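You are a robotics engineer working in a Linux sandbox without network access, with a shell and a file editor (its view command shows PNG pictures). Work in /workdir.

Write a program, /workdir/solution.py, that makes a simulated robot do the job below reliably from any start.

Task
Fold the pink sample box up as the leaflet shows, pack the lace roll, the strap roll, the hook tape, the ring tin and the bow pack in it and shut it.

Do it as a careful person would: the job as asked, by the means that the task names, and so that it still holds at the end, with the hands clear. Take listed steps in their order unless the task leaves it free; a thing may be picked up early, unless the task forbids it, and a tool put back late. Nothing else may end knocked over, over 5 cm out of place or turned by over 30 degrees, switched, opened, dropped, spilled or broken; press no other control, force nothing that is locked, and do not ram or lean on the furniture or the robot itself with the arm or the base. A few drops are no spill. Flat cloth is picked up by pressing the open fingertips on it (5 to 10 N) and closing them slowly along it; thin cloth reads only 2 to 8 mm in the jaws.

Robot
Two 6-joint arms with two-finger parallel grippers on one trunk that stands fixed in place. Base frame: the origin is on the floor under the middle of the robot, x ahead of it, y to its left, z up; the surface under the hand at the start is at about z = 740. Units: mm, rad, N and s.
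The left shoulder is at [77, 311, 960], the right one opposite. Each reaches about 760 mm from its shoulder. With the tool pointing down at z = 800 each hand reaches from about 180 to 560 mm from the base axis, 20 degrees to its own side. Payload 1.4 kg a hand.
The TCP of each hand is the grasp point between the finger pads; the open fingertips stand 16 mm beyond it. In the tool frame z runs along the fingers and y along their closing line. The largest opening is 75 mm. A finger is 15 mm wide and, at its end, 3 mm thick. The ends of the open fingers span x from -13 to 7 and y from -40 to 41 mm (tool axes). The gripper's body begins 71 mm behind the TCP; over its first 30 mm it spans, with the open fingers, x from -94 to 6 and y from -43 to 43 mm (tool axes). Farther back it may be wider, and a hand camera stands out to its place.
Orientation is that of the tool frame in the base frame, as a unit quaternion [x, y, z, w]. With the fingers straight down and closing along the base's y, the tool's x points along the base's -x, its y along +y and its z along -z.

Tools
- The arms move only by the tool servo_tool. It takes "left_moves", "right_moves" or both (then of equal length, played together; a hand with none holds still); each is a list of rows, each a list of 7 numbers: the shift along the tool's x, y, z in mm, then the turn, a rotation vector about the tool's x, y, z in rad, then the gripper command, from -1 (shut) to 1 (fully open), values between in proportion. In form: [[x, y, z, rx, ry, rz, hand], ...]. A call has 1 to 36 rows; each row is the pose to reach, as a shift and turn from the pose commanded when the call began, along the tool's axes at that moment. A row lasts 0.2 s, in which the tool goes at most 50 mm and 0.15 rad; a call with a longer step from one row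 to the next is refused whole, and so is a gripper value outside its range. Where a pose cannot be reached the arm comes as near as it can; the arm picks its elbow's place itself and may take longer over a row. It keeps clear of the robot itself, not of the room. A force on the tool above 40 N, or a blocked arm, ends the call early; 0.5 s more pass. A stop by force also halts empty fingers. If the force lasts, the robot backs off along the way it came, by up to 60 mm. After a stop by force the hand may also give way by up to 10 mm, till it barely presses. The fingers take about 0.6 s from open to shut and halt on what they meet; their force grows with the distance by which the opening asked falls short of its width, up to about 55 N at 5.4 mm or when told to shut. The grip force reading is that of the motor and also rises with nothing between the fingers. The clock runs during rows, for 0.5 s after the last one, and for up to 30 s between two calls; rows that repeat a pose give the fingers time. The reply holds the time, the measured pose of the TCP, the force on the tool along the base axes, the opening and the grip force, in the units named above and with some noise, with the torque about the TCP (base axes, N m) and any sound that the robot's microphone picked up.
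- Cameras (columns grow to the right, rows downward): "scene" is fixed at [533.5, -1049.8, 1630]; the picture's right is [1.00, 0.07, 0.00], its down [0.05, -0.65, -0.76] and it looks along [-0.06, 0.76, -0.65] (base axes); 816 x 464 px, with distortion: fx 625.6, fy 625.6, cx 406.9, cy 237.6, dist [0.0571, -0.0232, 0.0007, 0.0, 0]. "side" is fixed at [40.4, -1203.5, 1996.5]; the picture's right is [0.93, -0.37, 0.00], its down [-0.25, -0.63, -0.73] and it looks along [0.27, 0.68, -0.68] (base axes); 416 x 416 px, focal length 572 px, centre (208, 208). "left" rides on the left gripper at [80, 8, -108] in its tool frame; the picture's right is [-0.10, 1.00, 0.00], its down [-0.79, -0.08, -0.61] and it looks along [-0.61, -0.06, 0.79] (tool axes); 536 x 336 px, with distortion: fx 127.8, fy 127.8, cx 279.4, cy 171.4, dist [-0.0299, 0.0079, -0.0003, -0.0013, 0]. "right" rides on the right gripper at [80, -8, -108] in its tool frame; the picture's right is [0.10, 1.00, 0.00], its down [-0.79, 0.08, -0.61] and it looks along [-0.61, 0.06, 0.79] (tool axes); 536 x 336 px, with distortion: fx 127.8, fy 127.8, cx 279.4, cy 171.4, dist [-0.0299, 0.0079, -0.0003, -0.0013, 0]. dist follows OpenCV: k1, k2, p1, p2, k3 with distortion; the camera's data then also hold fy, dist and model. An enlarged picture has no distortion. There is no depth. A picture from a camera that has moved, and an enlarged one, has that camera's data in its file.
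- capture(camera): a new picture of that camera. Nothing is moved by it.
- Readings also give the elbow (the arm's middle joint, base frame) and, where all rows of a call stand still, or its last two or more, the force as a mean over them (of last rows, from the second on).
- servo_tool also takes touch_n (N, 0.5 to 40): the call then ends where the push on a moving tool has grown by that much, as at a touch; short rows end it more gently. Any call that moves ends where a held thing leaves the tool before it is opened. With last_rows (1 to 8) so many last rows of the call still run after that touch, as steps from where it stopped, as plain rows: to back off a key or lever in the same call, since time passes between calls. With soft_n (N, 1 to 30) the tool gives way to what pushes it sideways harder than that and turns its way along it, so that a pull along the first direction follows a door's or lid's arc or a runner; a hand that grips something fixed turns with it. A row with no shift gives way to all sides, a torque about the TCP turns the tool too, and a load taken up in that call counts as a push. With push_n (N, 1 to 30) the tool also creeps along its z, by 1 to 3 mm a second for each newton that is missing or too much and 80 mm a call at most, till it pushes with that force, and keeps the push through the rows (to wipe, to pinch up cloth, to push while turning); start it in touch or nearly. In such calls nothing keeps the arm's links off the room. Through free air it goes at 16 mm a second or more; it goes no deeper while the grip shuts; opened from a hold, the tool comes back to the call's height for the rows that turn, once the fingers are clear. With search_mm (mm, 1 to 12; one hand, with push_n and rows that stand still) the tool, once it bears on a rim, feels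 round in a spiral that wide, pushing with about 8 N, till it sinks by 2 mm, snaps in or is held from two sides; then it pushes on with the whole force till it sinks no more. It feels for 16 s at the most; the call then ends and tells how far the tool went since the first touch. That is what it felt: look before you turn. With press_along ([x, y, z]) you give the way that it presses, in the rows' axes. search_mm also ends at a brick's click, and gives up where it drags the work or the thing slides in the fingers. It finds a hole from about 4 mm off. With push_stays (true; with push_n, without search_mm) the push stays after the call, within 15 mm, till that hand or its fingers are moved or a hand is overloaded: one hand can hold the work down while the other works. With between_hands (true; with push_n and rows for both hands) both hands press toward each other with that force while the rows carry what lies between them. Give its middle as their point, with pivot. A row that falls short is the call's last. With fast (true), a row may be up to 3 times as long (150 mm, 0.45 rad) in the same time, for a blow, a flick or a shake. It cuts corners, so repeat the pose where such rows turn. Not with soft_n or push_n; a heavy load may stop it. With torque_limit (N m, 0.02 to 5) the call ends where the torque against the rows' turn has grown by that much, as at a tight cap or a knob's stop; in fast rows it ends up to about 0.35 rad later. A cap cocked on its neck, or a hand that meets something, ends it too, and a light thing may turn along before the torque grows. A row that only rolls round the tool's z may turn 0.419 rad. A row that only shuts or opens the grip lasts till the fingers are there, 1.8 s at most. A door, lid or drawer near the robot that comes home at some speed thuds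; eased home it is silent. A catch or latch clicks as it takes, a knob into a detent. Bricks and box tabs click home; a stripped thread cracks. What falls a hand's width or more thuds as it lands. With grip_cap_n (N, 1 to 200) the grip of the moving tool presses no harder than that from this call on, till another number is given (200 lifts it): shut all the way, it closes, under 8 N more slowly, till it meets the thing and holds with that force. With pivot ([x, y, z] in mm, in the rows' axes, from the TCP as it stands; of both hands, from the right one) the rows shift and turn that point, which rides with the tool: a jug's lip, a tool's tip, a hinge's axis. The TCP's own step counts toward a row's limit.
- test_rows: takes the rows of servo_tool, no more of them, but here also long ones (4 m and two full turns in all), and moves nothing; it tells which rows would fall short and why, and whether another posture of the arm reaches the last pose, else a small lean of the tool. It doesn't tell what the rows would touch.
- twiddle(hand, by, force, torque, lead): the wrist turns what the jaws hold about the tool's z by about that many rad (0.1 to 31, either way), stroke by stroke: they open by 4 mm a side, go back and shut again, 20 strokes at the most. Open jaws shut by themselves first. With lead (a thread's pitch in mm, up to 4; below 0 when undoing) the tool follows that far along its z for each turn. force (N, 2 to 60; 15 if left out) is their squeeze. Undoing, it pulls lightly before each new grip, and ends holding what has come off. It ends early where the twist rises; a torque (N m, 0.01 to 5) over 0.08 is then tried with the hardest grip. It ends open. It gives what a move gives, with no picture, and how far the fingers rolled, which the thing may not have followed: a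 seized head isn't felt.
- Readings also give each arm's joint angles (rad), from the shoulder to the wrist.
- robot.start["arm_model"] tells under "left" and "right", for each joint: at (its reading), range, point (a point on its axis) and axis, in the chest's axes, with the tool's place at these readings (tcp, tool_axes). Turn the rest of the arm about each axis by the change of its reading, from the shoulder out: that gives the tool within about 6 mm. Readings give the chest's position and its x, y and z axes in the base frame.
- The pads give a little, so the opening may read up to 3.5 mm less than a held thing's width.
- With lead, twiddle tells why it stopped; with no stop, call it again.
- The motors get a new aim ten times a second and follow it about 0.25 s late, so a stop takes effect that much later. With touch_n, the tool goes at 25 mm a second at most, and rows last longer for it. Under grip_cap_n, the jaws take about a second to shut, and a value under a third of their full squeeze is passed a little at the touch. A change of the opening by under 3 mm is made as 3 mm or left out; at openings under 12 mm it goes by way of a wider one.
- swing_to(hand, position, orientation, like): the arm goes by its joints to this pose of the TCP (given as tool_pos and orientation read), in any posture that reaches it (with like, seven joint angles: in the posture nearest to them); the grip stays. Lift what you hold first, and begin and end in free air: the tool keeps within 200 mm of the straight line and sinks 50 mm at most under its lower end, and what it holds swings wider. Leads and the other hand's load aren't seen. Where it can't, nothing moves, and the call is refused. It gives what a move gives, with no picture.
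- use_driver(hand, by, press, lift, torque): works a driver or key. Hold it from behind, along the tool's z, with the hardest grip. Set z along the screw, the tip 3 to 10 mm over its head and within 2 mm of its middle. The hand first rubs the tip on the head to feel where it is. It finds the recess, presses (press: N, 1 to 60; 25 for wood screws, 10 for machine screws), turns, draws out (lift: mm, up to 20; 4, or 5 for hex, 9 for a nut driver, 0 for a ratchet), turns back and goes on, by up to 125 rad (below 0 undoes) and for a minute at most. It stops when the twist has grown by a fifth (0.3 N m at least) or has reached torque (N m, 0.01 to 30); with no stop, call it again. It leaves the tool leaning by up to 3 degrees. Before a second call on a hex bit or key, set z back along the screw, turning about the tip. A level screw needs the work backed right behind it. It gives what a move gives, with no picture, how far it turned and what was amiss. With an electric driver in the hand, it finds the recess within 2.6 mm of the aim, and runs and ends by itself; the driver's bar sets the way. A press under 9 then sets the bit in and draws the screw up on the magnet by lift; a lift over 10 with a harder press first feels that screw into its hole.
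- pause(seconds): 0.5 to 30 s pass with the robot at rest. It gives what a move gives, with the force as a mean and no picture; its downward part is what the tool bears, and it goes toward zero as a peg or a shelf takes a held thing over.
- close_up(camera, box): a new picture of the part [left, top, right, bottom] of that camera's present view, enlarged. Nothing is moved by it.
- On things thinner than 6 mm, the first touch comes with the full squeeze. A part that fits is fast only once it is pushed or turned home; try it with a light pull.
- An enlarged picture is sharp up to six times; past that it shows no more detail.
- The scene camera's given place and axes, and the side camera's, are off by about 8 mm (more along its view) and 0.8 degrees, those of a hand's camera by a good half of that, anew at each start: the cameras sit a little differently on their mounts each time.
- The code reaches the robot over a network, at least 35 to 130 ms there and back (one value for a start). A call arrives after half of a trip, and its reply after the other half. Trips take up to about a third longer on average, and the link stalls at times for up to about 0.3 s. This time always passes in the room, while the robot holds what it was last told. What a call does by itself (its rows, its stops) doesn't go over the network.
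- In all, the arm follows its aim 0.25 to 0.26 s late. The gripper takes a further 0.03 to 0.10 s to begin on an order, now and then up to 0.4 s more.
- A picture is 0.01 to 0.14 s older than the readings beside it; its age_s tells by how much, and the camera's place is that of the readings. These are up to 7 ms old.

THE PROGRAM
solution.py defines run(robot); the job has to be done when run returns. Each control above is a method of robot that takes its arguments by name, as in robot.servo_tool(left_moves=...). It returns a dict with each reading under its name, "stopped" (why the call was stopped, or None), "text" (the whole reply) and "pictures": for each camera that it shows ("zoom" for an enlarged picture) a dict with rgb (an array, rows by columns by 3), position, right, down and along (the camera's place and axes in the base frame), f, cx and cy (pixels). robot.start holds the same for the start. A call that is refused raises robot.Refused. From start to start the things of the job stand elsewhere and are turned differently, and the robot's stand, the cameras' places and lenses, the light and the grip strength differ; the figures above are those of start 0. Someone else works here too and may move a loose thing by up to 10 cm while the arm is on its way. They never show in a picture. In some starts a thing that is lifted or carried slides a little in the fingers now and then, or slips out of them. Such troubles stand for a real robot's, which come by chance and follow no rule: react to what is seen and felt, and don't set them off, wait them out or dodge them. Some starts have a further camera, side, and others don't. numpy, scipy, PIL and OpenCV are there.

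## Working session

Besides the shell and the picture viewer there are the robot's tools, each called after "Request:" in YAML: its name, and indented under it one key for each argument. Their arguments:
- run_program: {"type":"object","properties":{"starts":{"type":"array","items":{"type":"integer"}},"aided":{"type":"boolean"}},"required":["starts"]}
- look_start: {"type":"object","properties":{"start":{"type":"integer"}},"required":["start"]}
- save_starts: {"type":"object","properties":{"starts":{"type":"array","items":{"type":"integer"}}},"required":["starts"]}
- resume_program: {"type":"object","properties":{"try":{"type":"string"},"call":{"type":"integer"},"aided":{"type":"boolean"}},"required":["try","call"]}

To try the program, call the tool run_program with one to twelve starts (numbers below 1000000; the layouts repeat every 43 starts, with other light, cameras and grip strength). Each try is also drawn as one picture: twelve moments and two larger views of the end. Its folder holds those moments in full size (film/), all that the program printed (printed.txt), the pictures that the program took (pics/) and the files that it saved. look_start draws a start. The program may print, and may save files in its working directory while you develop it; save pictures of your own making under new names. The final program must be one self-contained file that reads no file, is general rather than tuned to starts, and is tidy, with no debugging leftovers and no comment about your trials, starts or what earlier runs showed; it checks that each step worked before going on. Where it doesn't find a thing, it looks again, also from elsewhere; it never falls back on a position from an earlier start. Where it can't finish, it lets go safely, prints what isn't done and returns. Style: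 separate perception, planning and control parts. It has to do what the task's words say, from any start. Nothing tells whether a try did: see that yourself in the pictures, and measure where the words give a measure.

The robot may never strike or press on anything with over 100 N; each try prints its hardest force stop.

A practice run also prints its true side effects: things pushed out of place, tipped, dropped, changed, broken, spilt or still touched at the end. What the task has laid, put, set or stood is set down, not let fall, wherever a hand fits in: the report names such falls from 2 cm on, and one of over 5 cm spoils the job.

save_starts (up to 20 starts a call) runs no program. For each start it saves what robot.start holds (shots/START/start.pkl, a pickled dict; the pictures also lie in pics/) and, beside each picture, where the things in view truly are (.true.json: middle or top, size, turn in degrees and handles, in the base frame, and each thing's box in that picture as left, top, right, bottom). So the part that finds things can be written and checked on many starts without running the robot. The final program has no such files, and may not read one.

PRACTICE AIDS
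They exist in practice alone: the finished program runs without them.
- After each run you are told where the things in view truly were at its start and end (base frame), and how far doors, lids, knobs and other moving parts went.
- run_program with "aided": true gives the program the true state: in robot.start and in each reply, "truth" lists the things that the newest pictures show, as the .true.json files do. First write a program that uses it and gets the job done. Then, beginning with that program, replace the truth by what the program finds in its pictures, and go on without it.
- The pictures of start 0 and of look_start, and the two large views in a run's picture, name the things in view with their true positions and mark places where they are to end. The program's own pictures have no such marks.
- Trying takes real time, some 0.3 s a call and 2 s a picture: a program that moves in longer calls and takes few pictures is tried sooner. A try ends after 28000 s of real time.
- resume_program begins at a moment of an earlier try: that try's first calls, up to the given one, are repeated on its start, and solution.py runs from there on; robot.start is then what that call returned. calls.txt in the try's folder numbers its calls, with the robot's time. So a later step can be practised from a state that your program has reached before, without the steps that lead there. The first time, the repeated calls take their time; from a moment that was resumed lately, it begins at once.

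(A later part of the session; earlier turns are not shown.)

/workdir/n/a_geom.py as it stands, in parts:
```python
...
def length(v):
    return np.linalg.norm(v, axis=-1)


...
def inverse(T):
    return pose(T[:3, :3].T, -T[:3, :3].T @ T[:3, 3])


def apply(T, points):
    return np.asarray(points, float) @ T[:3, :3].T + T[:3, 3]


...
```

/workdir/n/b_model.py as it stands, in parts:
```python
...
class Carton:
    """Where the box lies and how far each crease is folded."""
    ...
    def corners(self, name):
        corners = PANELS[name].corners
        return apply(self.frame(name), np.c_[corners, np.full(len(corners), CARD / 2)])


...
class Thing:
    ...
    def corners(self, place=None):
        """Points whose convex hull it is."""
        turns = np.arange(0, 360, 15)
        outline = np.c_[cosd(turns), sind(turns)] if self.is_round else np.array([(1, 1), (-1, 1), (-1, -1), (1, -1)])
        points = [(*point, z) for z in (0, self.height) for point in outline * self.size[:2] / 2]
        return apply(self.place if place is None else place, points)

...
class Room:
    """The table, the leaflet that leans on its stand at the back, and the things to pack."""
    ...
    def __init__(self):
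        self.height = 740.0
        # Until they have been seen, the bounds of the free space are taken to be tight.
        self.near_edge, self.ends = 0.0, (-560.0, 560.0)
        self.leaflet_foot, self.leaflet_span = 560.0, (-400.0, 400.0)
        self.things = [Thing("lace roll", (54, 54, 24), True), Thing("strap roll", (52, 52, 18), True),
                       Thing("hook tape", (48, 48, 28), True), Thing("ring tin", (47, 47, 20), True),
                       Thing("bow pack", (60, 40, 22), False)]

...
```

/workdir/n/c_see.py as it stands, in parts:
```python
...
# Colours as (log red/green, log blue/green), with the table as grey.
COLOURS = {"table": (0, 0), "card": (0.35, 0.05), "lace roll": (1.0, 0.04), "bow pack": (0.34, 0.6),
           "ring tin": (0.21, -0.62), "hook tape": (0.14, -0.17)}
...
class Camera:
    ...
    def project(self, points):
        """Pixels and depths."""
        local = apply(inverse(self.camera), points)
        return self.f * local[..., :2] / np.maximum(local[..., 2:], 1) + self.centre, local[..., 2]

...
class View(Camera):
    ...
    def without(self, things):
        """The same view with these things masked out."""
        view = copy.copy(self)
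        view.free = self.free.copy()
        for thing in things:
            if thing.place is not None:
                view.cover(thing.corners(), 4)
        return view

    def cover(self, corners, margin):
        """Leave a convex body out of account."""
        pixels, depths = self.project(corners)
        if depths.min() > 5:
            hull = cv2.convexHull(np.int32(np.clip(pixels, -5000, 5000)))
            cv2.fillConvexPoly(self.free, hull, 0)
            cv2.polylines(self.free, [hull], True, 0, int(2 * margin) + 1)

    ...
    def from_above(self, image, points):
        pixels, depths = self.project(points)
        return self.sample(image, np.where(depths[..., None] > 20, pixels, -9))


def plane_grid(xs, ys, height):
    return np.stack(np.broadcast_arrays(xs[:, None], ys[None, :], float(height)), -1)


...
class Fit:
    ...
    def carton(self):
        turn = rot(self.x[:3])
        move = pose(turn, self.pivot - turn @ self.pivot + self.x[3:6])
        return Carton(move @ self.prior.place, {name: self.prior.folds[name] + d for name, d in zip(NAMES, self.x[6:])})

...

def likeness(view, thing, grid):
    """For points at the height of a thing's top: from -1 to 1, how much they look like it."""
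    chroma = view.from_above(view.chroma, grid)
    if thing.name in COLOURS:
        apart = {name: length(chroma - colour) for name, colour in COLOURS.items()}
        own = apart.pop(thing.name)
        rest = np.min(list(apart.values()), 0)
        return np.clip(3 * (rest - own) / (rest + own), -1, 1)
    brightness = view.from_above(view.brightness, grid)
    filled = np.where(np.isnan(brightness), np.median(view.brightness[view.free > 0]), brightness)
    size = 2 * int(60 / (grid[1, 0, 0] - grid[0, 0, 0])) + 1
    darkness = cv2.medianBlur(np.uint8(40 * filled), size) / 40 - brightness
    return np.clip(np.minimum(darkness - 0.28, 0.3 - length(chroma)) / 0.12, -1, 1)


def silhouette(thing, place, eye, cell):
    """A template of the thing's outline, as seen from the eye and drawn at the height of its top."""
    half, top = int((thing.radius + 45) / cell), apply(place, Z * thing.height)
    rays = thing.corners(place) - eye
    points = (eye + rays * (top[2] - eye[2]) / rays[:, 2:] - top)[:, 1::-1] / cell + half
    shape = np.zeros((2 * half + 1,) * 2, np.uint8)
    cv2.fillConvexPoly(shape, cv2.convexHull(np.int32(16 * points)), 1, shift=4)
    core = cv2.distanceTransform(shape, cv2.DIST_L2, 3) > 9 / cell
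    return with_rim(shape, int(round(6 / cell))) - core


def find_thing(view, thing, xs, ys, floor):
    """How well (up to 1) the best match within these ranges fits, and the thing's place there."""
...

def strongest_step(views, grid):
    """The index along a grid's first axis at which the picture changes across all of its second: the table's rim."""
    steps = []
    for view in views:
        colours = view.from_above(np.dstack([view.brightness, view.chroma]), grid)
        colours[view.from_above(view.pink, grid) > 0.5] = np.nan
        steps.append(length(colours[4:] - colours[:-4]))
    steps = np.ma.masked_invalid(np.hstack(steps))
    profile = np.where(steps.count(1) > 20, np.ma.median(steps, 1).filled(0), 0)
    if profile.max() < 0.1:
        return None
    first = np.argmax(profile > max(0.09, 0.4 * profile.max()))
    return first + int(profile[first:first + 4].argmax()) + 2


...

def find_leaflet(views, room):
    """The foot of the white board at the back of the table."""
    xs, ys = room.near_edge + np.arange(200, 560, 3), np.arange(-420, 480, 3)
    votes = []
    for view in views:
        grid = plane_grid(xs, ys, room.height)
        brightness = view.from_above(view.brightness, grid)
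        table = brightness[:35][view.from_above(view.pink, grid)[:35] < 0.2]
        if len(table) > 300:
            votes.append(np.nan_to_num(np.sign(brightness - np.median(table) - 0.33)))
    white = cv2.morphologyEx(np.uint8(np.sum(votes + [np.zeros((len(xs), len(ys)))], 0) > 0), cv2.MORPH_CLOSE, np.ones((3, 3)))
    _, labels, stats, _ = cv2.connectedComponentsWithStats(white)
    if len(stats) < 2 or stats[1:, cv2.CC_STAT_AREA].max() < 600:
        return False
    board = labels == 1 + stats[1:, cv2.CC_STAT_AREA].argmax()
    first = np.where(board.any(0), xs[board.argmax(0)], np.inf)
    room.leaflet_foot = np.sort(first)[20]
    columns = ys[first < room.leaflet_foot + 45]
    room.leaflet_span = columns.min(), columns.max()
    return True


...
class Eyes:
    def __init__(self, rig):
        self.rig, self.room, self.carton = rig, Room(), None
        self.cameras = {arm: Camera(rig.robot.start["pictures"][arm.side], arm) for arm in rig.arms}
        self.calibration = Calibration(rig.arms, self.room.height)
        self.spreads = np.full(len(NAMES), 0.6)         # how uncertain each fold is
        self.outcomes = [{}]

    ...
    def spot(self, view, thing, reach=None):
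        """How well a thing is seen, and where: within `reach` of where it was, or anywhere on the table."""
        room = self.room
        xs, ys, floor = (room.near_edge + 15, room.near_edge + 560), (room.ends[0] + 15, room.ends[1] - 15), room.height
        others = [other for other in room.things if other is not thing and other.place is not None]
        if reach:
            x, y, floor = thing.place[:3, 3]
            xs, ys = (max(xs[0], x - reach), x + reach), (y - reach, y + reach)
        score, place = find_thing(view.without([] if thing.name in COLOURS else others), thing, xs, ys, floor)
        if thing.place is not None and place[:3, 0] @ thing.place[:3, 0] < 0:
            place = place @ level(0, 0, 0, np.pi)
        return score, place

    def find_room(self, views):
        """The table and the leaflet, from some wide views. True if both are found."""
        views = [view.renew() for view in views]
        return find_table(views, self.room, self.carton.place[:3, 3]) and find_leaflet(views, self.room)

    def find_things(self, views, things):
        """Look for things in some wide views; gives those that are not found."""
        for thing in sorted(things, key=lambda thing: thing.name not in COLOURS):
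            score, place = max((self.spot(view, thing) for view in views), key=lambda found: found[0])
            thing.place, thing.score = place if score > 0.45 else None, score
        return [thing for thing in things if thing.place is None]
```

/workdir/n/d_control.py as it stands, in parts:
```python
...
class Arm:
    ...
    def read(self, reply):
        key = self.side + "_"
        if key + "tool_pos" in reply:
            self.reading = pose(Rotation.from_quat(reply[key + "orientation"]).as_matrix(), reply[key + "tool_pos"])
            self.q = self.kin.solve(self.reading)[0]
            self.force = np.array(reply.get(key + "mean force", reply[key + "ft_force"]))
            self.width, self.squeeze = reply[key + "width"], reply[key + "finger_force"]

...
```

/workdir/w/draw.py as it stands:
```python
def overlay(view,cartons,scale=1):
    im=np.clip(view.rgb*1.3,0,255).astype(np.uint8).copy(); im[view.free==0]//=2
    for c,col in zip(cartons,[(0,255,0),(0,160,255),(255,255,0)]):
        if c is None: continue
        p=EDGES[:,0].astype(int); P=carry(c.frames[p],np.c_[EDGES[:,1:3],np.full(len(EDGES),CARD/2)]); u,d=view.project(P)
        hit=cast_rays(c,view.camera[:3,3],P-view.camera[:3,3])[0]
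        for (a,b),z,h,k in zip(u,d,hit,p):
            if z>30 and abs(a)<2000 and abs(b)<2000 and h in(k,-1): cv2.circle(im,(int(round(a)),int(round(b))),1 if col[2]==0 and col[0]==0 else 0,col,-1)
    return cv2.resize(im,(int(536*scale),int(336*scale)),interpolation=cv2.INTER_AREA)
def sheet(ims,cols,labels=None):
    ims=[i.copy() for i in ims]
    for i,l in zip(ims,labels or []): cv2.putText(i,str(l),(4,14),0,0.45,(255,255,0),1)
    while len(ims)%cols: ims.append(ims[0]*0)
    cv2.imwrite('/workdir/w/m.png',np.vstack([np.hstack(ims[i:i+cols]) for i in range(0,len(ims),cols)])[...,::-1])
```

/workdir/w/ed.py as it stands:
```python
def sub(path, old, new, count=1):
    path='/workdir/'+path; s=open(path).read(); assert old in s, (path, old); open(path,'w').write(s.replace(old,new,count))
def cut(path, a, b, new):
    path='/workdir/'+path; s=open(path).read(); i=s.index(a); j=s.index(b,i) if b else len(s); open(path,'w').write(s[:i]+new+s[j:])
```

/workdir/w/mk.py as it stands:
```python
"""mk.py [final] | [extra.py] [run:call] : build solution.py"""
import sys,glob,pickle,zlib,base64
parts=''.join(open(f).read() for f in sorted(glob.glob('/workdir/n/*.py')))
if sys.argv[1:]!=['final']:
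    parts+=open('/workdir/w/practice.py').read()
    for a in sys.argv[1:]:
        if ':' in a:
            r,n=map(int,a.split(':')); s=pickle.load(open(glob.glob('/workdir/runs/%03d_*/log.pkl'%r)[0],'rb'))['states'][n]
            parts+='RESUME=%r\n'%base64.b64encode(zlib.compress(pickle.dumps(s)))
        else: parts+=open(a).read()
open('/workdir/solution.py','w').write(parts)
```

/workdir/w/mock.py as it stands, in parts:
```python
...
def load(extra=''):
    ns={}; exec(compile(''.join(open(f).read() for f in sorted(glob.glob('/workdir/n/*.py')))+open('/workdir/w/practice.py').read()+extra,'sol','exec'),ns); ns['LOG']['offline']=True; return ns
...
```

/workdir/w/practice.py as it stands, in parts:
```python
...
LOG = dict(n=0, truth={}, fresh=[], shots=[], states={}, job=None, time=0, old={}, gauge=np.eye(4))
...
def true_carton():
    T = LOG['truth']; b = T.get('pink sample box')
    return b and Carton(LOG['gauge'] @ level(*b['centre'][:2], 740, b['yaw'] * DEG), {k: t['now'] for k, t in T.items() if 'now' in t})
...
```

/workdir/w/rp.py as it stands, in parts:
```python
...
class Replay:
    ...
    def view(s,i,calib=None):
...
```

```bash
cd /workdir; for d in runs/056_*; do echo $d; grep -v ' blank . True\|== state' $d/log.txt | cut -c1-220; done
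```

```text
runs/056_start1
20/13s  room True 145.79894336350435 [-473  722] 609.7989433635043 [-123  294] [[0.05, -0.07], [0.07, -0.08]]
69/119s  room True 149.67810355710844 [-467  725] 613.6781035571084 [-111  303] [[0.05, -0.07], [0.07, -0.08]]
69/119s  things lace [1.8 0.6] 0.67; strap [-0.4 -1.7] 0.59; hook [0.7 2.8] 0.88; ring [2.4 3. ] 0.66; bow [2.4 1.9] 1 0.89
69/119s lace roll 0.0 Grasp(l lean=0 turn=0)
73/129s  spot 0.78 lace [-1. -1.] moved [-1. -1.]
73/129s strap roll 0.0 Grasp(l lean=0 turn=0)
77/132s  spot 0.56 strap [-1.  0.] moved [-1.  0.]
77/132s hook tape 0.2361028691518818 Grasp(r lean=12 turn=20)
82/141s  spot 0.81 hook [4. 4.] moved [4. 4.]
82/141s ring tin 0.15157687426120253 Grasp(r lean=12 turn=340)
86/145s  spot 0.86 ring [3. 4.] moved [3. 4.]
86/145s bow pack 0.0 Grasp(r lean=0 turn=0)
90/150s  spot 0.87 bow [2.9 1.9] 3 moved [2.9 1.9]
90/150s FINISHED
runs/056_start14
0/0s route left cost 52.3
0/0s FAILED finding the blank and the things Trouble('no clear way for the left arm')
runs/056_start19
18/12s  room True 315.11685734007006 [-530  665] 698.11685734007 [-102  309] [[0.02, -0.03], [-0.02, -0.01]]
66/111s  room True 307.8972721540405 [-521  674] 696.8972721540405 [-93 321] [[0.02, -0.03], [-0.02, -0.01]]
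66/111s  things lace [ 0.2 -0.1] 0.77; strap [-4.3 -0.7] 0.82; hook [-2.3 -1.5] 0.76; ring [2.4 1.4] 0.72; bow [-4.7 -2.6] -2 0.76
66/111s lace roll 0.0 Grasp(l lean=0 turn=120)
70/122s  spot 0.73 lace [ 4. -1.] moved [ 4. -1.]
70/122s strap roll 0.45 Grasp(l lean=-36 turn=200)
74/127s  spot 0.79 strap [-2.  2.] moved [-2.  2.]
74/127s hook tape 0.0 Grasp(r lean=0 turn=0)
79/135s  spot 0.83 hook [1. 1.] moved [1. 1.]
79/135s ring tin 0.0 Grasp(r lean=0 turn=0)
83/139s  spot 0.78 ring [3. 0.] moved [3. 0.]
83/139s bow pack 0.95 Grasp(r lean=-36 turn=270)
87/145s  spot 0.88 bow [-2.1 -0.1] 2 moved [-2.1 -0.1]
87/145s FINISHED
runs/056_start3
20/16s  room True 312.724711417326 [-623  569] 620.724711417326 [-336   81] [[-0.01, -0.03], [-0.02, -0.02]]
46/68s  blank r False 
48/74s  blank r False 
66/112s  room True 303.02806329179555 [-632  563] 611.0280632917955 [-345   78] [[-0.01, -0.03], [-0.02, -0.02]]
66/112s  things lace [-1.5 -0.6] 0.66; strap roll - 0.26; hook tape - 0.16; ring tin - 0.17; bow [1.4 0.4] -1 0.86
66/112s lace roll 0.0 Grasp(l lean=0 turn=0)
70/122s  spot 0.74 lace [3. 0.] moved [3. 0.]
70/122s strap roll 0.0 Grasp(l lean=0 turn=0)
runs/056_start5
20/15s  room True 317.30304658286934 [-581  614] 727.3030465828693 [-165  249] [[-0.04, 0.05], [-0.03, 0.01]]
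66/105s  room True 315.87706061998813 [-569  623] 725.8770606199881 [-153  264] [[-0.04, 0.05], [-0.03, 0.01]]
66/105s  things lace [-3.1 -2.2] 0.50; strap [ 1.3 -0.1] 0.62; hook [-3.9  0.8] 0.88; ring [-1.4  1. ] 0.73; bow [-2.6 -0.6] 1 0.83
66/105s lace roll 0.45 Grasp(l lean=-36 turn=100)
70/115s  spot 0.70 lace [ 2. -2.] moved [ 2. -2.]
70/115s strap roll 0.0 Grasp(l lean=0 turn=40)
74/120s  spot 0.57 strap [ 6. -3.] moved [ 6. -3.]
74/120s hook tape 0.0 Grasp(r lean=0 turn=0)
79/128s  spot 0.84 hook [-3.  3.] moved [-3.  3.]
79/128s ring tin 0.0 Grasp(r lean=0 turn=0)
83/133s  spot 0.79 ring [-4.  2.] moved [-4.  2.]
83/133s bow pack 0.15 Grasp(r lean=-12 turn=180)
87/140s  spot 0.86 bow [ 0.9 -1.1] 1 moved [ 0.9 -1.1]
87/140s FINISHED
runs/056_start8
18/14s  room True 306.0751742313808 [-473  719] 668.0751742313807 [-90 324] [[-0.01, -0.02], [-0.02, -0.02]]
67/113s  room True 297.9106953373835 [-473  719] 662.9106953373835 [-93 327] [[-0.01, -0.02], [-0.02, -0.02]]
67/113s  things lace [-3.8 -4.3] 0.47; strap [ 1.  -3.3] 0.76; hook [-0.6  1.8] 0.87; ring [-1.7  2.5] 0.76; bow [-2.9  0.8] 1 0.87
67/113s lace roll 0.5200023464617635 Grasp(l lean=-36 turn=200)
71/124s  spot 0.69 lace [ 1. -6.] moved [ 1. -6.]
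71/124s strap roll 0.0 Grasp(l lean=0 turn=20)
75/131s  spot 0.58 strap [7. 0.] moved [7. 0.]
75/131s hook tape 0.0 Grasp(r lean=0 turn=0)
80/140s  spot 0.83 hook [-0.  2.] moved [0. 2.]
80/140s ring tin 0.0 Grasp(r lean=0 turn=0)
84/144s  spot 0.82 ring [-1.  3.] moved [-1.  3.]
84/144s bow pack 0.0 Grasp(r lean=0 turn=180)
88/150s  spot 0.87 bow [0.9 2.9] 1 moved [0.9 2.9]
88/150s FINISHED
```

```bash
cd /workdir; cat > w/t5.py <<'E'
exec(open('/workdir/w/rp.py').read())
ims=[]
for st in (3,1,5,8):
    R=Replay(56,st); last=R.shots[-1]['state']
    grid=plane_grid(np.arange(800,60,-3),np.arange(800,-800,-3),740); acc=np.zeros(grid.shape); wt=np.zeros(grid.shape[:2])
    for i in range(12):
        if i%3==0: continue
        v=R.view(i,last); c=v.from_above(v.rgb,grid); d=length(grid-v.camera[:3,3]); w=np.isfinite(c[...,0])*(300/d)**6; acc+=np.nan_to_num(c)*w[...,None]; wt+=w
    im=np.clip(acc/(wt[...,None]+1e-9)*1.3,0,255).astype(np.uint8); r=R.job.room
    px=lambda x,y:(int((800-y)/3),int((800-x)/3))
    cv2.line(im,px(r.near_edge,r.ends[0]),px(r.near_edge,r.ends[1]),(0,255,0)); cv2.line(im,px(r.leaflet_foot,r.leaflet_span[0]),px(r.leaflet_foot,r.leaflet_span[1]),(255,0,0))
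    for e in r.ends: cv2.line(im,px(r.near_edge,e),px(r.near_edge+100,e),(0,255,0))
    ims.append(im)
top=np.vstack([np.hstack(ims[:2]),np.hstack(ims[2:])])
ims=[]
for st in (5,8):
    R=Replay(56,st)
    for i in range(-5,0):
        v=R.view(i); t=[t for t in R.job.room.things if t.name==R.shots[i]['spot'][0]][0]; s,p=R.eyes.spot(v,t,12); im=overlay(v,[])
        for u in v.project(t.corners(p))[0]: cv2.circle(im,tuple(int(round(a)) for a in u),1,(0,255,0),-1)
        u=v.project(apply(p,Z*12))[0].astype(int); ims.append(cv2.resize(cv2.getRectSubPix(im,(170,170),tuple(map(float,u))),(213,213)))
bot=np.vstack([np.hstack(ims[:5]),np.hstack(ims[5:])]); bot=np.pad(bot,((0,0),(0,top.shape[1]-bot.shape[1]),(0,0)))
cv2.imwrite('/workdir/w/m.png',np.vstack([top,bot])[...,::-1])
E
OMP_NUM_THREADS=1 python3 w/t5.py >/dev/null
```

```text
(no output)
```

View /workdir/w/m.png

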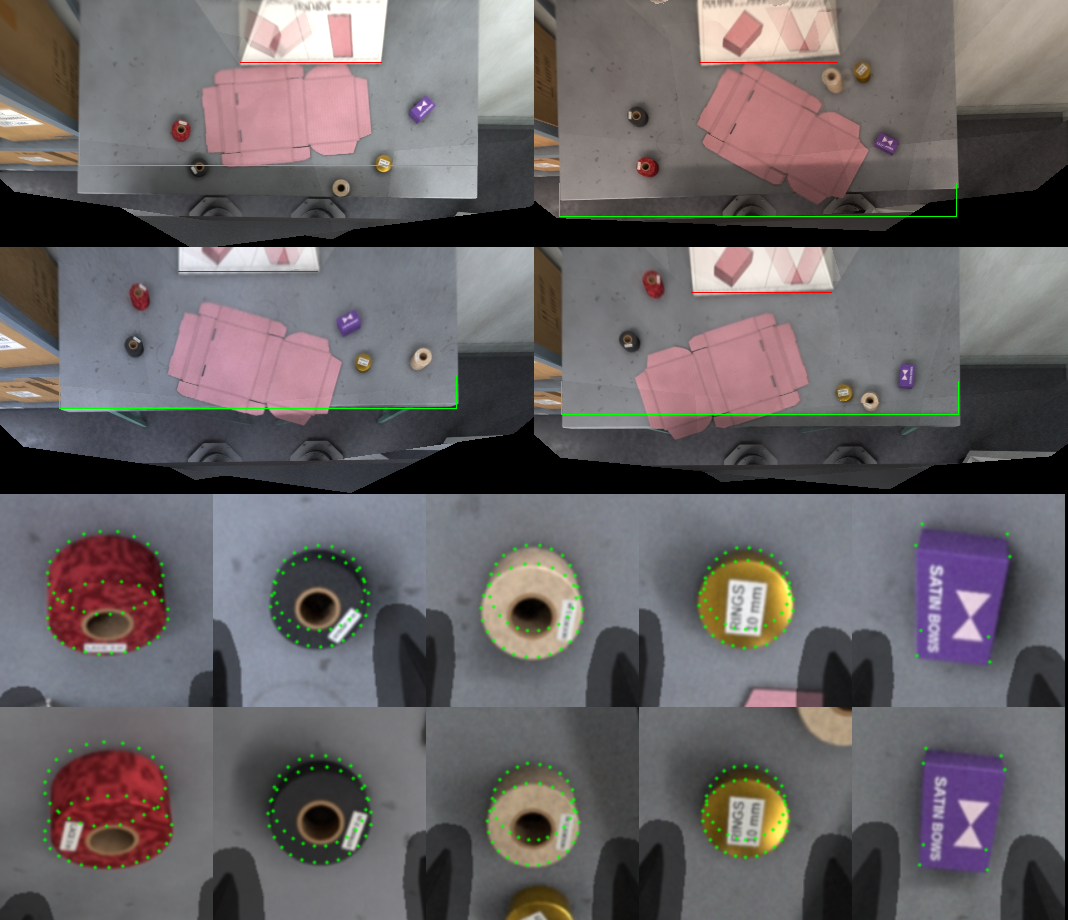

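```bash
cd /workdir; python3 - <<'P'
exec(open('/workdir/w/ed.py').read())
cut('n/c_see.py','def strongest_step(views, grid):','def find_leaflet','''def first_rim(views, grid):
    """The index along a grid's first axis of the first sharp step that runs across it. Shadows are softer."""
    steps = []
    for view in views:
        colours = view.from_above(np.dstack([view.brightness, view.chroma]), grid)
        colours[view.from_above(view.pink, grid) > 0.5] = np.nan
        change = colours[3:] - colours[:-3]
        steps.append(change[3:-3] - (change[6:] + change[:-6]) / 2)
    steps = np.ma.masked_invalid(np.hstack(steps))
    columns = np.tile(np.linspace(-1, 1, grid.shape[1]), len(views))
    profiles = []
    for skew in np.arange(-9, 10, 1.5):
        rows = np.clip(np.arange(len(steps))[:, None] + np.round(skew * columns).astype(int), 0, len(steps) - 1)
        line = steps[rows, np.arange(len(columns))]
        profiles.append(length(np.ma.median(line, 1).filled(0)) * (line[..., 0].count(1) > 25))
    profile = np.max(profiles, 0)
    first_rim.profile = profile
    if profile.max() < 0.04:
        return None
    first = np.argmax(profile > max(0.04, 0.2 * profile.max()))
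    return first + int(profile[first:first + 9].argmax()) + 4


def find_table(views, room, middle):
    """The table's near edge and its two ends, searched outward from a point on it."""
    xs = np.arange(middle[0] - 20, 60, -2)
    index = first_rim(views, plane_grid(xs, np.arange(-380, 420, 8), room.height))
    if index is None:
        return False
    room.near_edge, ends = xs[index], []
    for sign in (-1, 1):
        ys = sign * np.arange(380, 860, 2.5)
        index = first_rim(views, plane_grid(room.near_edge + np.arange(20, 380, 6), ys, room.height).swapaxes(0, 1))
        ends.append(ys[index or 0])
    room.ends = tuple(ends)
    return True


''')
P
cat > w/t6.py <<'E'
exec(open('/workdir/w/rp.py').read())
import time
for run,st in [(56,s) for s in (1,3,5,8,19)]+[(55,s) for s in (0,2,11)]:
    R=Replay(run,st); last=R.shots[-1]['state']
    views=[R.view(i,last) for i in (range(12) if run==56 else (-6,-5,-4,-3)) if run==55 or i%3]
    c=Carton(*last['carton']); room=R.job.room
    xs=np.arange(c.place[0,3]-20,60,-2); first_rim(views,plane_grid(xs,np.arange(-380,420,8),room.height)); p=first_rim.profile
    pk=[(int(xs[i+4]),round(float(p[i]),3)) for i in range(1,len(p)-1) if p[i]>=p[max(0,i-3):i+4].max() and p[i]>0.012]
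    t=time.time(); ok=find_table(views,room,c.place[:3,3]),find_leaflet(views,room)
    print(st,ok,int(room.near_edge),room.ends,int(room.leaflet_foot-room.near_edge),room.leaflet_span,pk,'%.1f'%(time.time()-t))
E
OMP_NUM_THREADS=1 python3 w/t6.py | sed 's/np.float64//g; s/np.int64//g'
```

```text
1 (True, True) 223 ((-460.0), (727.5)) 389 ((-111), (303)) [(347, 0.013), (331, 0.017), (313, 0.03), (223, 0.195), (201, 0.027), (155, 0.389), (127, 0.066)] 0.5
3 (True, True) 217 ((-635.0), (565.0)) 392 ((-345), (78)) [(341, 0.013), (317, 0.02), (305, 0.062), (217, 0.103), (183, 0.017), (151, 0.329), (105, 0.019), (91, 0.026)] 0.5
5 (True, True) 317 ((-575.0), (622.5)) 410 ((-153), (264)) [(431, 0.015), (327, 0.228), (315, 0.285), (261, 0.016), (225, 0.03), (209, 0.021), (197, 0.017), (189, 0.019), (159, 0.409), (147, 0.118), (129, 0.024), (117, 0.032), (103, 0.036), (93, 0.038)] 0.5
8 (True, True) 297 ((-477.5), (717.5)) 364 ((-93), (327)) [(389, 0.015), (379, 0.017), (339, 0.014), (297, 0.085), (263, 0.321), (227, 0.014), (217, 0.022), (199, 0.02), (189, 0.02), (171, 0.022), (149, 0.377), (113, 0.018), (101, 0.014)] 0.5
19 (True, True) 319 ((-525.0), (675.0)) 377 ((-93), (324)) [(319, 0.202), (307, 0.32), (229, 0.014), (219, 0.014), (209, 0.013), (201, 0.012), (193, 0.012), (149, 0.343), (135, 0.135)] 0.5
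0 (True, True) 313 ((-380.0), (627.5)) 371 ((-108), (345)) [(325, 0.127), (313, 0.273), (283, 0.021), (251, 0.014), (237, 0.016), (229, 0.019), (219, 0.017), (205, 0.018), (197, 0.015), (181, 0.02), (157, 0.327), (111, 0.026)] 0.3
2 (True, True) 219 ((-380.0), (622.5)) 397 ((-231), (186)) [(243, 0.023), (219, 0.339), (195, 0.025), (179, 0.023), (153, 0.327), (141, 0.094), (113, 0.015)] 0.2
11 (True, True) 156 ((-527.5), (665.0)) 401 ((-174), (243)) [(292, 0.032), (262, 0.02), (240, 0.023), (228, 0.021), (218, 0.018), (202, 0.022), (190, 0.023), (156, 0.198), (138, 0.34), (122, 0.092)] 0.2
```

```bash
cd /workdir; python3 - <<'P'
exec(open('/workdir/w/ed.py').read())
cut('n/c_see.py','def first_rim(views, grid):','    steps = []','''def rim_profile(views, grid):
    """For each row of a grid, how sharp a step runs along it (or nearly so). Shadows are softer than rims."""
''')
cut('n/c_see.py','    profile = np.max(profiles, 0)','    for view in views:\n        grid = plane_grid(xs, ys','''    return np.pad(np.max(profiles, 0), (4, 5))


def find_table(views, room):
    """The near edge and the two ends of the table on whose back part the leaflet stands."""
    xs = room.leaflet_foot - np.arange(320, 480, 2)
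    profile = rim_profile(views, plane_grid(xs, np.arange(-380, 420, 8), room.height))
    strengths, near_edge, ends = [profile.max()], xs[np.argmax(profile > 0.6 * profile.max())], []
    for sign in (-1, 1):
        ys = sign * np.arange(380, 860, 2.5)
        profile = rim_profile(views, plane_grid(near_edge + np.arange(20, 380, 6), ys, room.height).swapaxes(0, 1))
        strengths.append(profile.max())
        ends.append(ys[np.argmax(profile > max(0.06, 0.25 * profile.max()))])
    if min(strengths) > 0.06:
        room.near_edge, room.ends = near_edge, tuple(ends)
    return min(strengths) > 0.06


def find_leaflet(views, room, middle):
    """The foot of the white board that stands behind this point of the table."""
    xs, ys = middle[0] + np.arange(0, 480, 3), np.arange(-480, 540, 3)
    votes = []
''')
sub('n/c_see.py','''        return find_table(views, self.room, self.carton.place[:3, 3]) and find_leaflet(views, self.room)''','''        return find_leaflet(views, self.room, self.carton.place[:3, 3]) and find_table(views, self.room)''')
sub('n/c_see.py','''        self.rig, self.room, self.carton = rig, Room(), None
''','''        self.rig, self.room, self.carton = rig, Room(), None
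        self.room.ends = min(-560, rig.arms[1].reading[1, 3] - 40), max(560, rig.arms[0].reading[1, 3] + 110)
''')
sub('n/b_model.py','''        self.near_edge, self.ends = 0.0, (-560.0, 560.0)''','''        self.near_edge, self.ends = 0.0, (0.0, 0.0)''')
cut('n/c_see.py','        others = [other for other in room.things','        if thing.place is not None and place','''        if reach:
            x, y, floor = thing.place[:3, 3]
            xs, ys = (x - reach, x + reach), (y - reach, y + reach)
        view = view.without(other for other in room.things if other is not thing)
        view.cover([(room.leaflet_foot + room.LEAFLET_LEAN * up, y, room.height + up) for y in room.leaflet_span for up in (0, 250)], 2)
        score, place = find_thing(view, thing, xs, ys, floor)
''')
sub('n/c_see.py','''        for thing in sorted(things, key=lambda thing: thing.name not in COLOURS):
''','''        for thing in things:
            thing.place = None
        for thing in sorted(things, key=lambda thing: -length(COLOURS.get(thing.name, (0, 0)))):
''')
P
cat > w/t6.py <<'E'
exec(open('/workdir/w/rp.py').read())
import time,json
rooms={}
for run,st in [(56,s) for s in (1,3,5,8,19)]+[(55,s) for s in (0,2,11)]:
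    R=Replay(run,st); last=R.shots[-1]['state']
    views=[R.view(i,last) for i in (range(12) if run==56 else (-6,-5,-4,-3)) if run==55 or i%3]
    R.eyes.carton=Carton(*last['carton']); room=R.job.room
    if run==55: LOG['gauge']=R.eyes.carton.place@inverse(true_carton().place)
    t=time.time(); R.eyes.find_room(views); rooms[st]={k:np.array(getattr(room,k),float).tolist() for k in ('near_edge','ends','leaflet_foot','leaflet_span')}
    LOG['truth']=R.shots[-1]['truth']; R.eyes.find_things(views,room.things); print('%.1fs'%(time.time()-t))
json.dump(rooms,open('/workdir/w/rooms.json','w'))
E
OMP_NUM_THREADS=1 python3 w/t6.py | sed 's/np.float64//g; s/np.int64//g'; python3 - <<'P'
import pickle
for s in range(20):
    st=pickle.load(open('/workdir/shots/%d/start.pkl'%s,'rb')); print(s,[round(v) for v in st['left_tool_pos']],[round(v) for v in st['right_tool_pos']],end='; ')
P
```

```text
20/0s  room True 159.67810355710844 [-457.5  715. ] 613.6781035571084 [-111  303] [[0.05, -0.07], [0.07, -0.08]]
20/0s  things lace [1.8 0.1] 0.67; strap [-0.4 -2.2] 0.63; hook [0.7 3.3] 0.88; ring [2.4 2.5] 0.65; bow [2.4 2.4] 1 0.89
1.7s
20/0s  room False 303.02806329179555 [-632  563] 609.0280632917955 [-342   78] [[-0.01, -0.03], [-0.02, -0.02]]
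20/0s  things lace [-1.5 -0.6] 0.66; strap roll - 0.25; hook tape - 0.23; ring tin - 0.20; bow [1.4 0.4] -1 0.86
1.7s
20/0s  room True 327.87706061998813 [-575.  620.] 727.8770606199881 [-153  264] [[-0.04, 0.05], [-0.03, 0.01]]
20/0s  things lace [-3.1 -2.2] 0.50; strap [ 1.3 -0.1] 0.62; hook [-3.9  0.8] 0.88; ring [-1.4  1. ] 0.73; bow [-2.6 -0.6] 1 0.83
1.7s
18/0s  room True 266.91069533738346 [-470.  705.] 664.9106953373835 [-93 327] [[-0.01, -0.02], [-0.02, -0.02]]
18/0s  things lace [-3.8 -4.3] 0.47; strap [ 1.  -3.3] 0.76; hook [-0.6  1.8] 0.87; ring [-1.7  2.5] 0.76; bow [-2.9  0.8] 1 0.87
1.7s
18/0s  room True 318.8972721540405 [-515.   662.5] 694.8972721540405 [-93 321] [[0.02, -0.03], [-0.02, -0.01]]
18/0s  things lace [ 0.2 -0.1] 0.77; strap [-4.3 -0.7] 0.82; hook [-3.3 -1.5] 0.76; ring [2.4 1.4] 0.72; bow [-2.7 -2.6] 2 0.78
1.7s
66/0s  room False 319.00629061203847 [-563  629] 685.9207892803711 [-108  345] [[-0.01, -0.06], [-0.02, -0.09]]
66/0s  things lace [-0.6  3.3] 0.50; strap [-6.7  1.9] 0.61; hook [-1.9  2.8] 0.62; ring [5.1 2.2] 0.49; bow [3.  2.5] 1 0.79
0.9s
66/0s  room False 221.14335729092625 [-569  620] 617.2518617473638 [-231  186] [[0.04, -0.07], [0.03, -0.05]]
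66/0s  things lace [ 0.1 -2.3] 0.60; strap [ 1.5 -2.7] 0.63; hook [1.8 1.9] 0.74; ring [3.7 2.6] 0.56; bow [ 4.3 -0.9] 1 0.83
0.9s
66/0s  room True 140.93497687146407 [-527.5  655. ] 558.9349768714641 [-174  243] [[-0.01, -0.04], [-0.03, -0.04]]
66/0s  things lace [2.4 1.1] 0.62; strap roll - 0.40; hook [-1.   5.2] 0.87; ring [-1.9 -0.5] 0.78; bow [-0.8  0.7] -1 0.82
0.9s
0 [336, 514, 952] [336, -202, 951]; 1 [320, 232, 1023] [288, -428, 952]; 2 [316, 106, 953] [292, -160, 1020]; 3 [316, 105, 953] [343, -196, 952]; 4 [289, 568, 953] [285, -430, 1015]; 5 [263, 458, 998] [313, -111, 951]; 6 [273, 445, 984] [249, -483, 1002]; 7 [296, 154, 998] [325, -526, 951]; 8 [333, 214, 953] [271, -28, 952]; 9 [288, 424, 971] [309, -246, 1016]; 10 [300, 255, 1002] [272, -27, 952]; 11 [292, 163, 1016] [313, -116, 998]; 12 [299, 147, 1020] [313, -114, 951]; 13 [295, 158, 992] [276, -443, 1001]; 14 [287, 571, 953] [361, -474, 951]; 15 [318, 102, 951] [284, -173, 1012]; 16 [322, 529, 950] [266, -460, 1002]; 17 [329, 218, 996] [355, -489, 952]; 18 [323, 85, 952] [346, -188, 951]; 19 [344, 194, 952] [349, -497, 952]; 
```

```bash
cd /workdir; python3 - <<'P'
exec(open('/workdir/w/ed.py').read())
cut('n/c_see.py','def rim_profile(views, grid):','def find_leaflet','''def find_rim(views, grid):
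    """The first row of a grid along which (or nearly so) a sharp step runs, if any. Shadows are softer than rims."""
    steps = []
    for view in views:
        colours = view.from_above(np.dstack([view.brightness, view.chroma]), grid)
        colours[view.from_above(view.pink, grid) > 0.5] = np.nan
        change = colours[3:] - colours[:-3]
        steps.append(length(change[3:-3] - (change[6:] + change[:-6]) / 2))
    steps = np.ma.masked_invalid(np.hstack(steps))
    columns, profiles = np.tile(np.linspace(-1, 1, grid.shape[1]), len(views)), []
    for skew in np.arange(-9, 10, 1.5):
        rows = np.clip(np.arange(len(steps))[:, None] + np.round(skew * columns).astype(int), 0, len(steps) - 1)
        line = steps[rows, np.arange(len(columns))]
        profiles.append(np.ma.median(line, 1).filled(0) * (line.count(1) > 25))
    profile = np.max(profiles, 0) - np.min(profiles[len(profiles) // 2][:8])
    if profile.max() < 0.06:
        return None
    first = np.argmax(profile > min(0.12, 0.6 * profile.max()))
    return first + profile[first:first + 9].argmax() + 4


def find_table(views, room):
    """The near edge and the two ends of the table on whose back part the leaflet stands."""
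    xs = np.arange(room.leaflet_foot - 320, NEAREST_VIEW - 10, -2)[:85]
    near = find_rim(views, plane_grid(xs, np.arange(-380, 420, 8), room.height)) if len(xs) > 20 else None
    if near is None and room.leaflet_foot > NEAREST_VIEW + 440:
        return False
    room.near_edge, ys = NEAREST_VIEW if near is None else xs[near], np.arange(380, 860, 2.5)
    right, left = (find_rim(views, plane_grid(room.near_edge + np.arange(20, 380, 6), sign * ys, room.height).swapaxes(0, 1))
                   for sign in (-1, 1))
    if right and left:
        room.ends = -ys[right], ys[left]
    return bool(right and left)


''')
sub('n/c_see.py','''def likeness(view''','''NEAREST_VIEW = 180      # nearer than this, the robot's own trunk hides the table


def likeness(view''')
sub('n/c_see.py','(room.near_edge + 15, room.near_edge + 560)','(room.near_edge, room.near_edge + 560)')
P
OMP_NUM_THREADS=1 python3 w/t6.py | sed 's/np.float64//g; s/np.int64//g' | grep -v '^[0-9.]*s$'
```

```text
20/0s  room True 219.67810355710844 [-465.   727.5] 613.6781035571084 [-111  303] [[0.05, -0.07], [0.07, -0.08]]
20/0s  things lace [1.8 0.6] 0.67; strap [-0.4 -1.7] 0.63; hook [0.7 2.8] 0.88; ring [2.4 3. ] 0.66; bow [2.4 1.9] 3 0.89
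20/0s  room True 215.02806329179555 [-630.  565.] 609.0280632917955 [-342   78] [[-0.01, -0.03], [-0.02, -0.02]]
20/0s  things lace [-1.5 -0.6] 0.66; strap [-3.6 -6.6] 0.55; hook [ 2.3 -0.7] 0.77; ring [ 2.5 -2.4] 0.79; bow [1.4 0.4] -1 0.87
20/0s  room True 315.87706061998813 [-570.   622.5] 727.8770606199881 [-153  264] [[-0.04, 0.05], [-0.03, 0.01]]
20/0s  things lace [-3.1 -2.2] 0.50; strap [ 1.3 -0.1] 0.62; hook [-3.9  0.8] 0.88; ring [-1.4  1. ] 0.72; bow [-2.6 -0.6] 1 0.83
18/0s  room True 264.91069533738346 [-475.  715.] 664.9106953373835 [-93 327] [[-0.01, -0.02], [-0.02, -0.02]]
18/0s  things lace [-2.8 -3.3] 0.47; strap [ 1.  -3.3] 0.76; hook [-0.6  1.8] 0.87; ring [-1.7  2.5] 0.76; bow [-2.9  0.8] 1 0.87
18/0s  room True 306.8972721540405 [-520.  675.] 694.8972721540405 [-93 321] [[0.02, -0.03], [-0.02, -0.01]]
18/0s  things lace [ 0.2 -0.1] 0.77; strap [-4.3 -0.7] 0.82; hook [-2.3 -1.5] 0.76; ring [2.4 1.4] 0.72; bow [-1.7  3.4] 2 0.71
66/0s  room False 313.9207892803711 [-563  629] 685.9207892803711 [-108  345] [[-0.01, -0.06], [-0.02, -0.09]]
66/0s  things lace [-0.7  3.3] 0.51; strap [-6.8  1.9] 0.61; hook [-2.   2.8] 0.62; ring [4.  1.2] 0.49; bow [2.9 2.5] 3 0.78
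66/0s  room False 221.25186174736382 [-569  620] 617.2518617473638 [-231  186] [[0.04, -0.07], [0.03, -0.05]]
66/0s  things lace [ 0.2 -2.3] 0.60; strap [ 1.6 -2.7] 0.63; hook [1.9 1.9] 0.74; ring [3.8 2.6] 0.56; bow [ 4.4 -0.9] 1 0.83
66/0s  room True 180 [-532.5  665. ] 558.9349768714641 [-174  243] [[-0.01, -0.04], [-0.03, -0.04]]
66/0s  things lace [2.4 1.1] 0.62; strap roll - 0.40; hook [-1.9  5.2] 0.87; ring [-1.8 -0.5] 0.79; bow [-0.7  0.7] -3 0.82
```

```bash
cd /workdir; python3 - <<'P'
exec(open('/workdir/w/ed.py').read())
cut('n/c_see.py','    brightness = view.from_above(view.brightness, grid)\n    filled','\n\n\ndef silhouette','''    brightness, cell = view.from_above(view.brightness, grid), grid[1, 0, 0] - grid[0, 0, 0]
    ground = np.nan_to_num(brightness, nan=np.median(view.brightness[view.free > 0]))
    for operation, size in ((cv2.MORPH_OPEN, 16), (cv2.MORPH_CLOSE, 85)):
        ground = cv2.morphologyEx(ground, operation, np.ones((int(size / cell) | 1,) * 2))
    return np.clip(np.minimum(ground - brightness - 0.4, 0.3 - length(chroma)) / 0.15, -1, 1)''')
sub('n/c_see.py','"lace roll": (1.0, 0.04)','"lace roll": (0.82, 0.04)')
sub('n/c_see.py','score > 0.45','score > 0.38')
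P
cat >> w/t6.py <<'E'
for st in (1,5,8,19):
    R=Replay(56,st)
    for i in range(-5,-3):
        v=R.view(i); t=[t for t in R.job.room.things if t.name==R.shots[i]['spot'][0]][0]; R.eyes.spot(v,t,12)
E
OMP_NUM_THREADS=1 python3 w/t6.py | grep 'things\|spot' | cut -c1-75
```

```text
20/0s  things lace [ 1.8 -0.4] 0.70; strap [-0.4 -2.7] 0.65; hook [0.7 2.8]
20/0s  things lace [-1.5  0.4] 0.70; strap [-2.6 -3.6] 0.56; hook [ 2.3 -0.
20/0s  things lace [-6.1 -0.2] 0.51; strap [ 1.3 -0.1] 0.71; hook [-3.9  0.
18/0s  things lace [-5.8 -4.3] 0.54; strap [ 2.  -3.3] 0.76; hook [-0.6  1.
18/0s  things lace [0.2 0.9] 0.81; strap [-3.3 -0.7] 0.80; hook [-2.3 -1.5]
66/0s  things lace [-1.7  3.3] 0.57; strap [-5.8  2.9] 0.58; hook [-2.   2.
66/0s  things lace [ 0.2 -1.3] 0.66; strap [ 0.6 -2.7] 0.76; hook [1.9 1.9]
66/0s  things lace [2.4 0.1] 0.67; strap [ 1.7 -4.7] 0.65; hook [-1.9  5.2]
73/0s  spot 0.80 lace [-1. -1.] moved [-1. -1.]
77/0s  spot 0.68 strap [0. 0.] moved [0. 0.]
70/0s  spot 0.72 lace [ 2. -2.] moved [ 2. -2.]
74/0s  spot 0.63 strap [ 6. -3.] moved [ 6. -3.]
71/0s  spot 0.71 lace [ 0. -6.] moved [ 0. -6.]
75/0s  spot 0.61 strap [7. 0.] moved [7. 0.]
70/0s  spot 0.75 lace [4. 0.] moved [4. 0.]
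74/0s  spot 0.78 strap [-2.  2.] moved [-2.  2.]
```

```bash
cd /workdir; python3 w/mk.py
```

```text
(no output)
```

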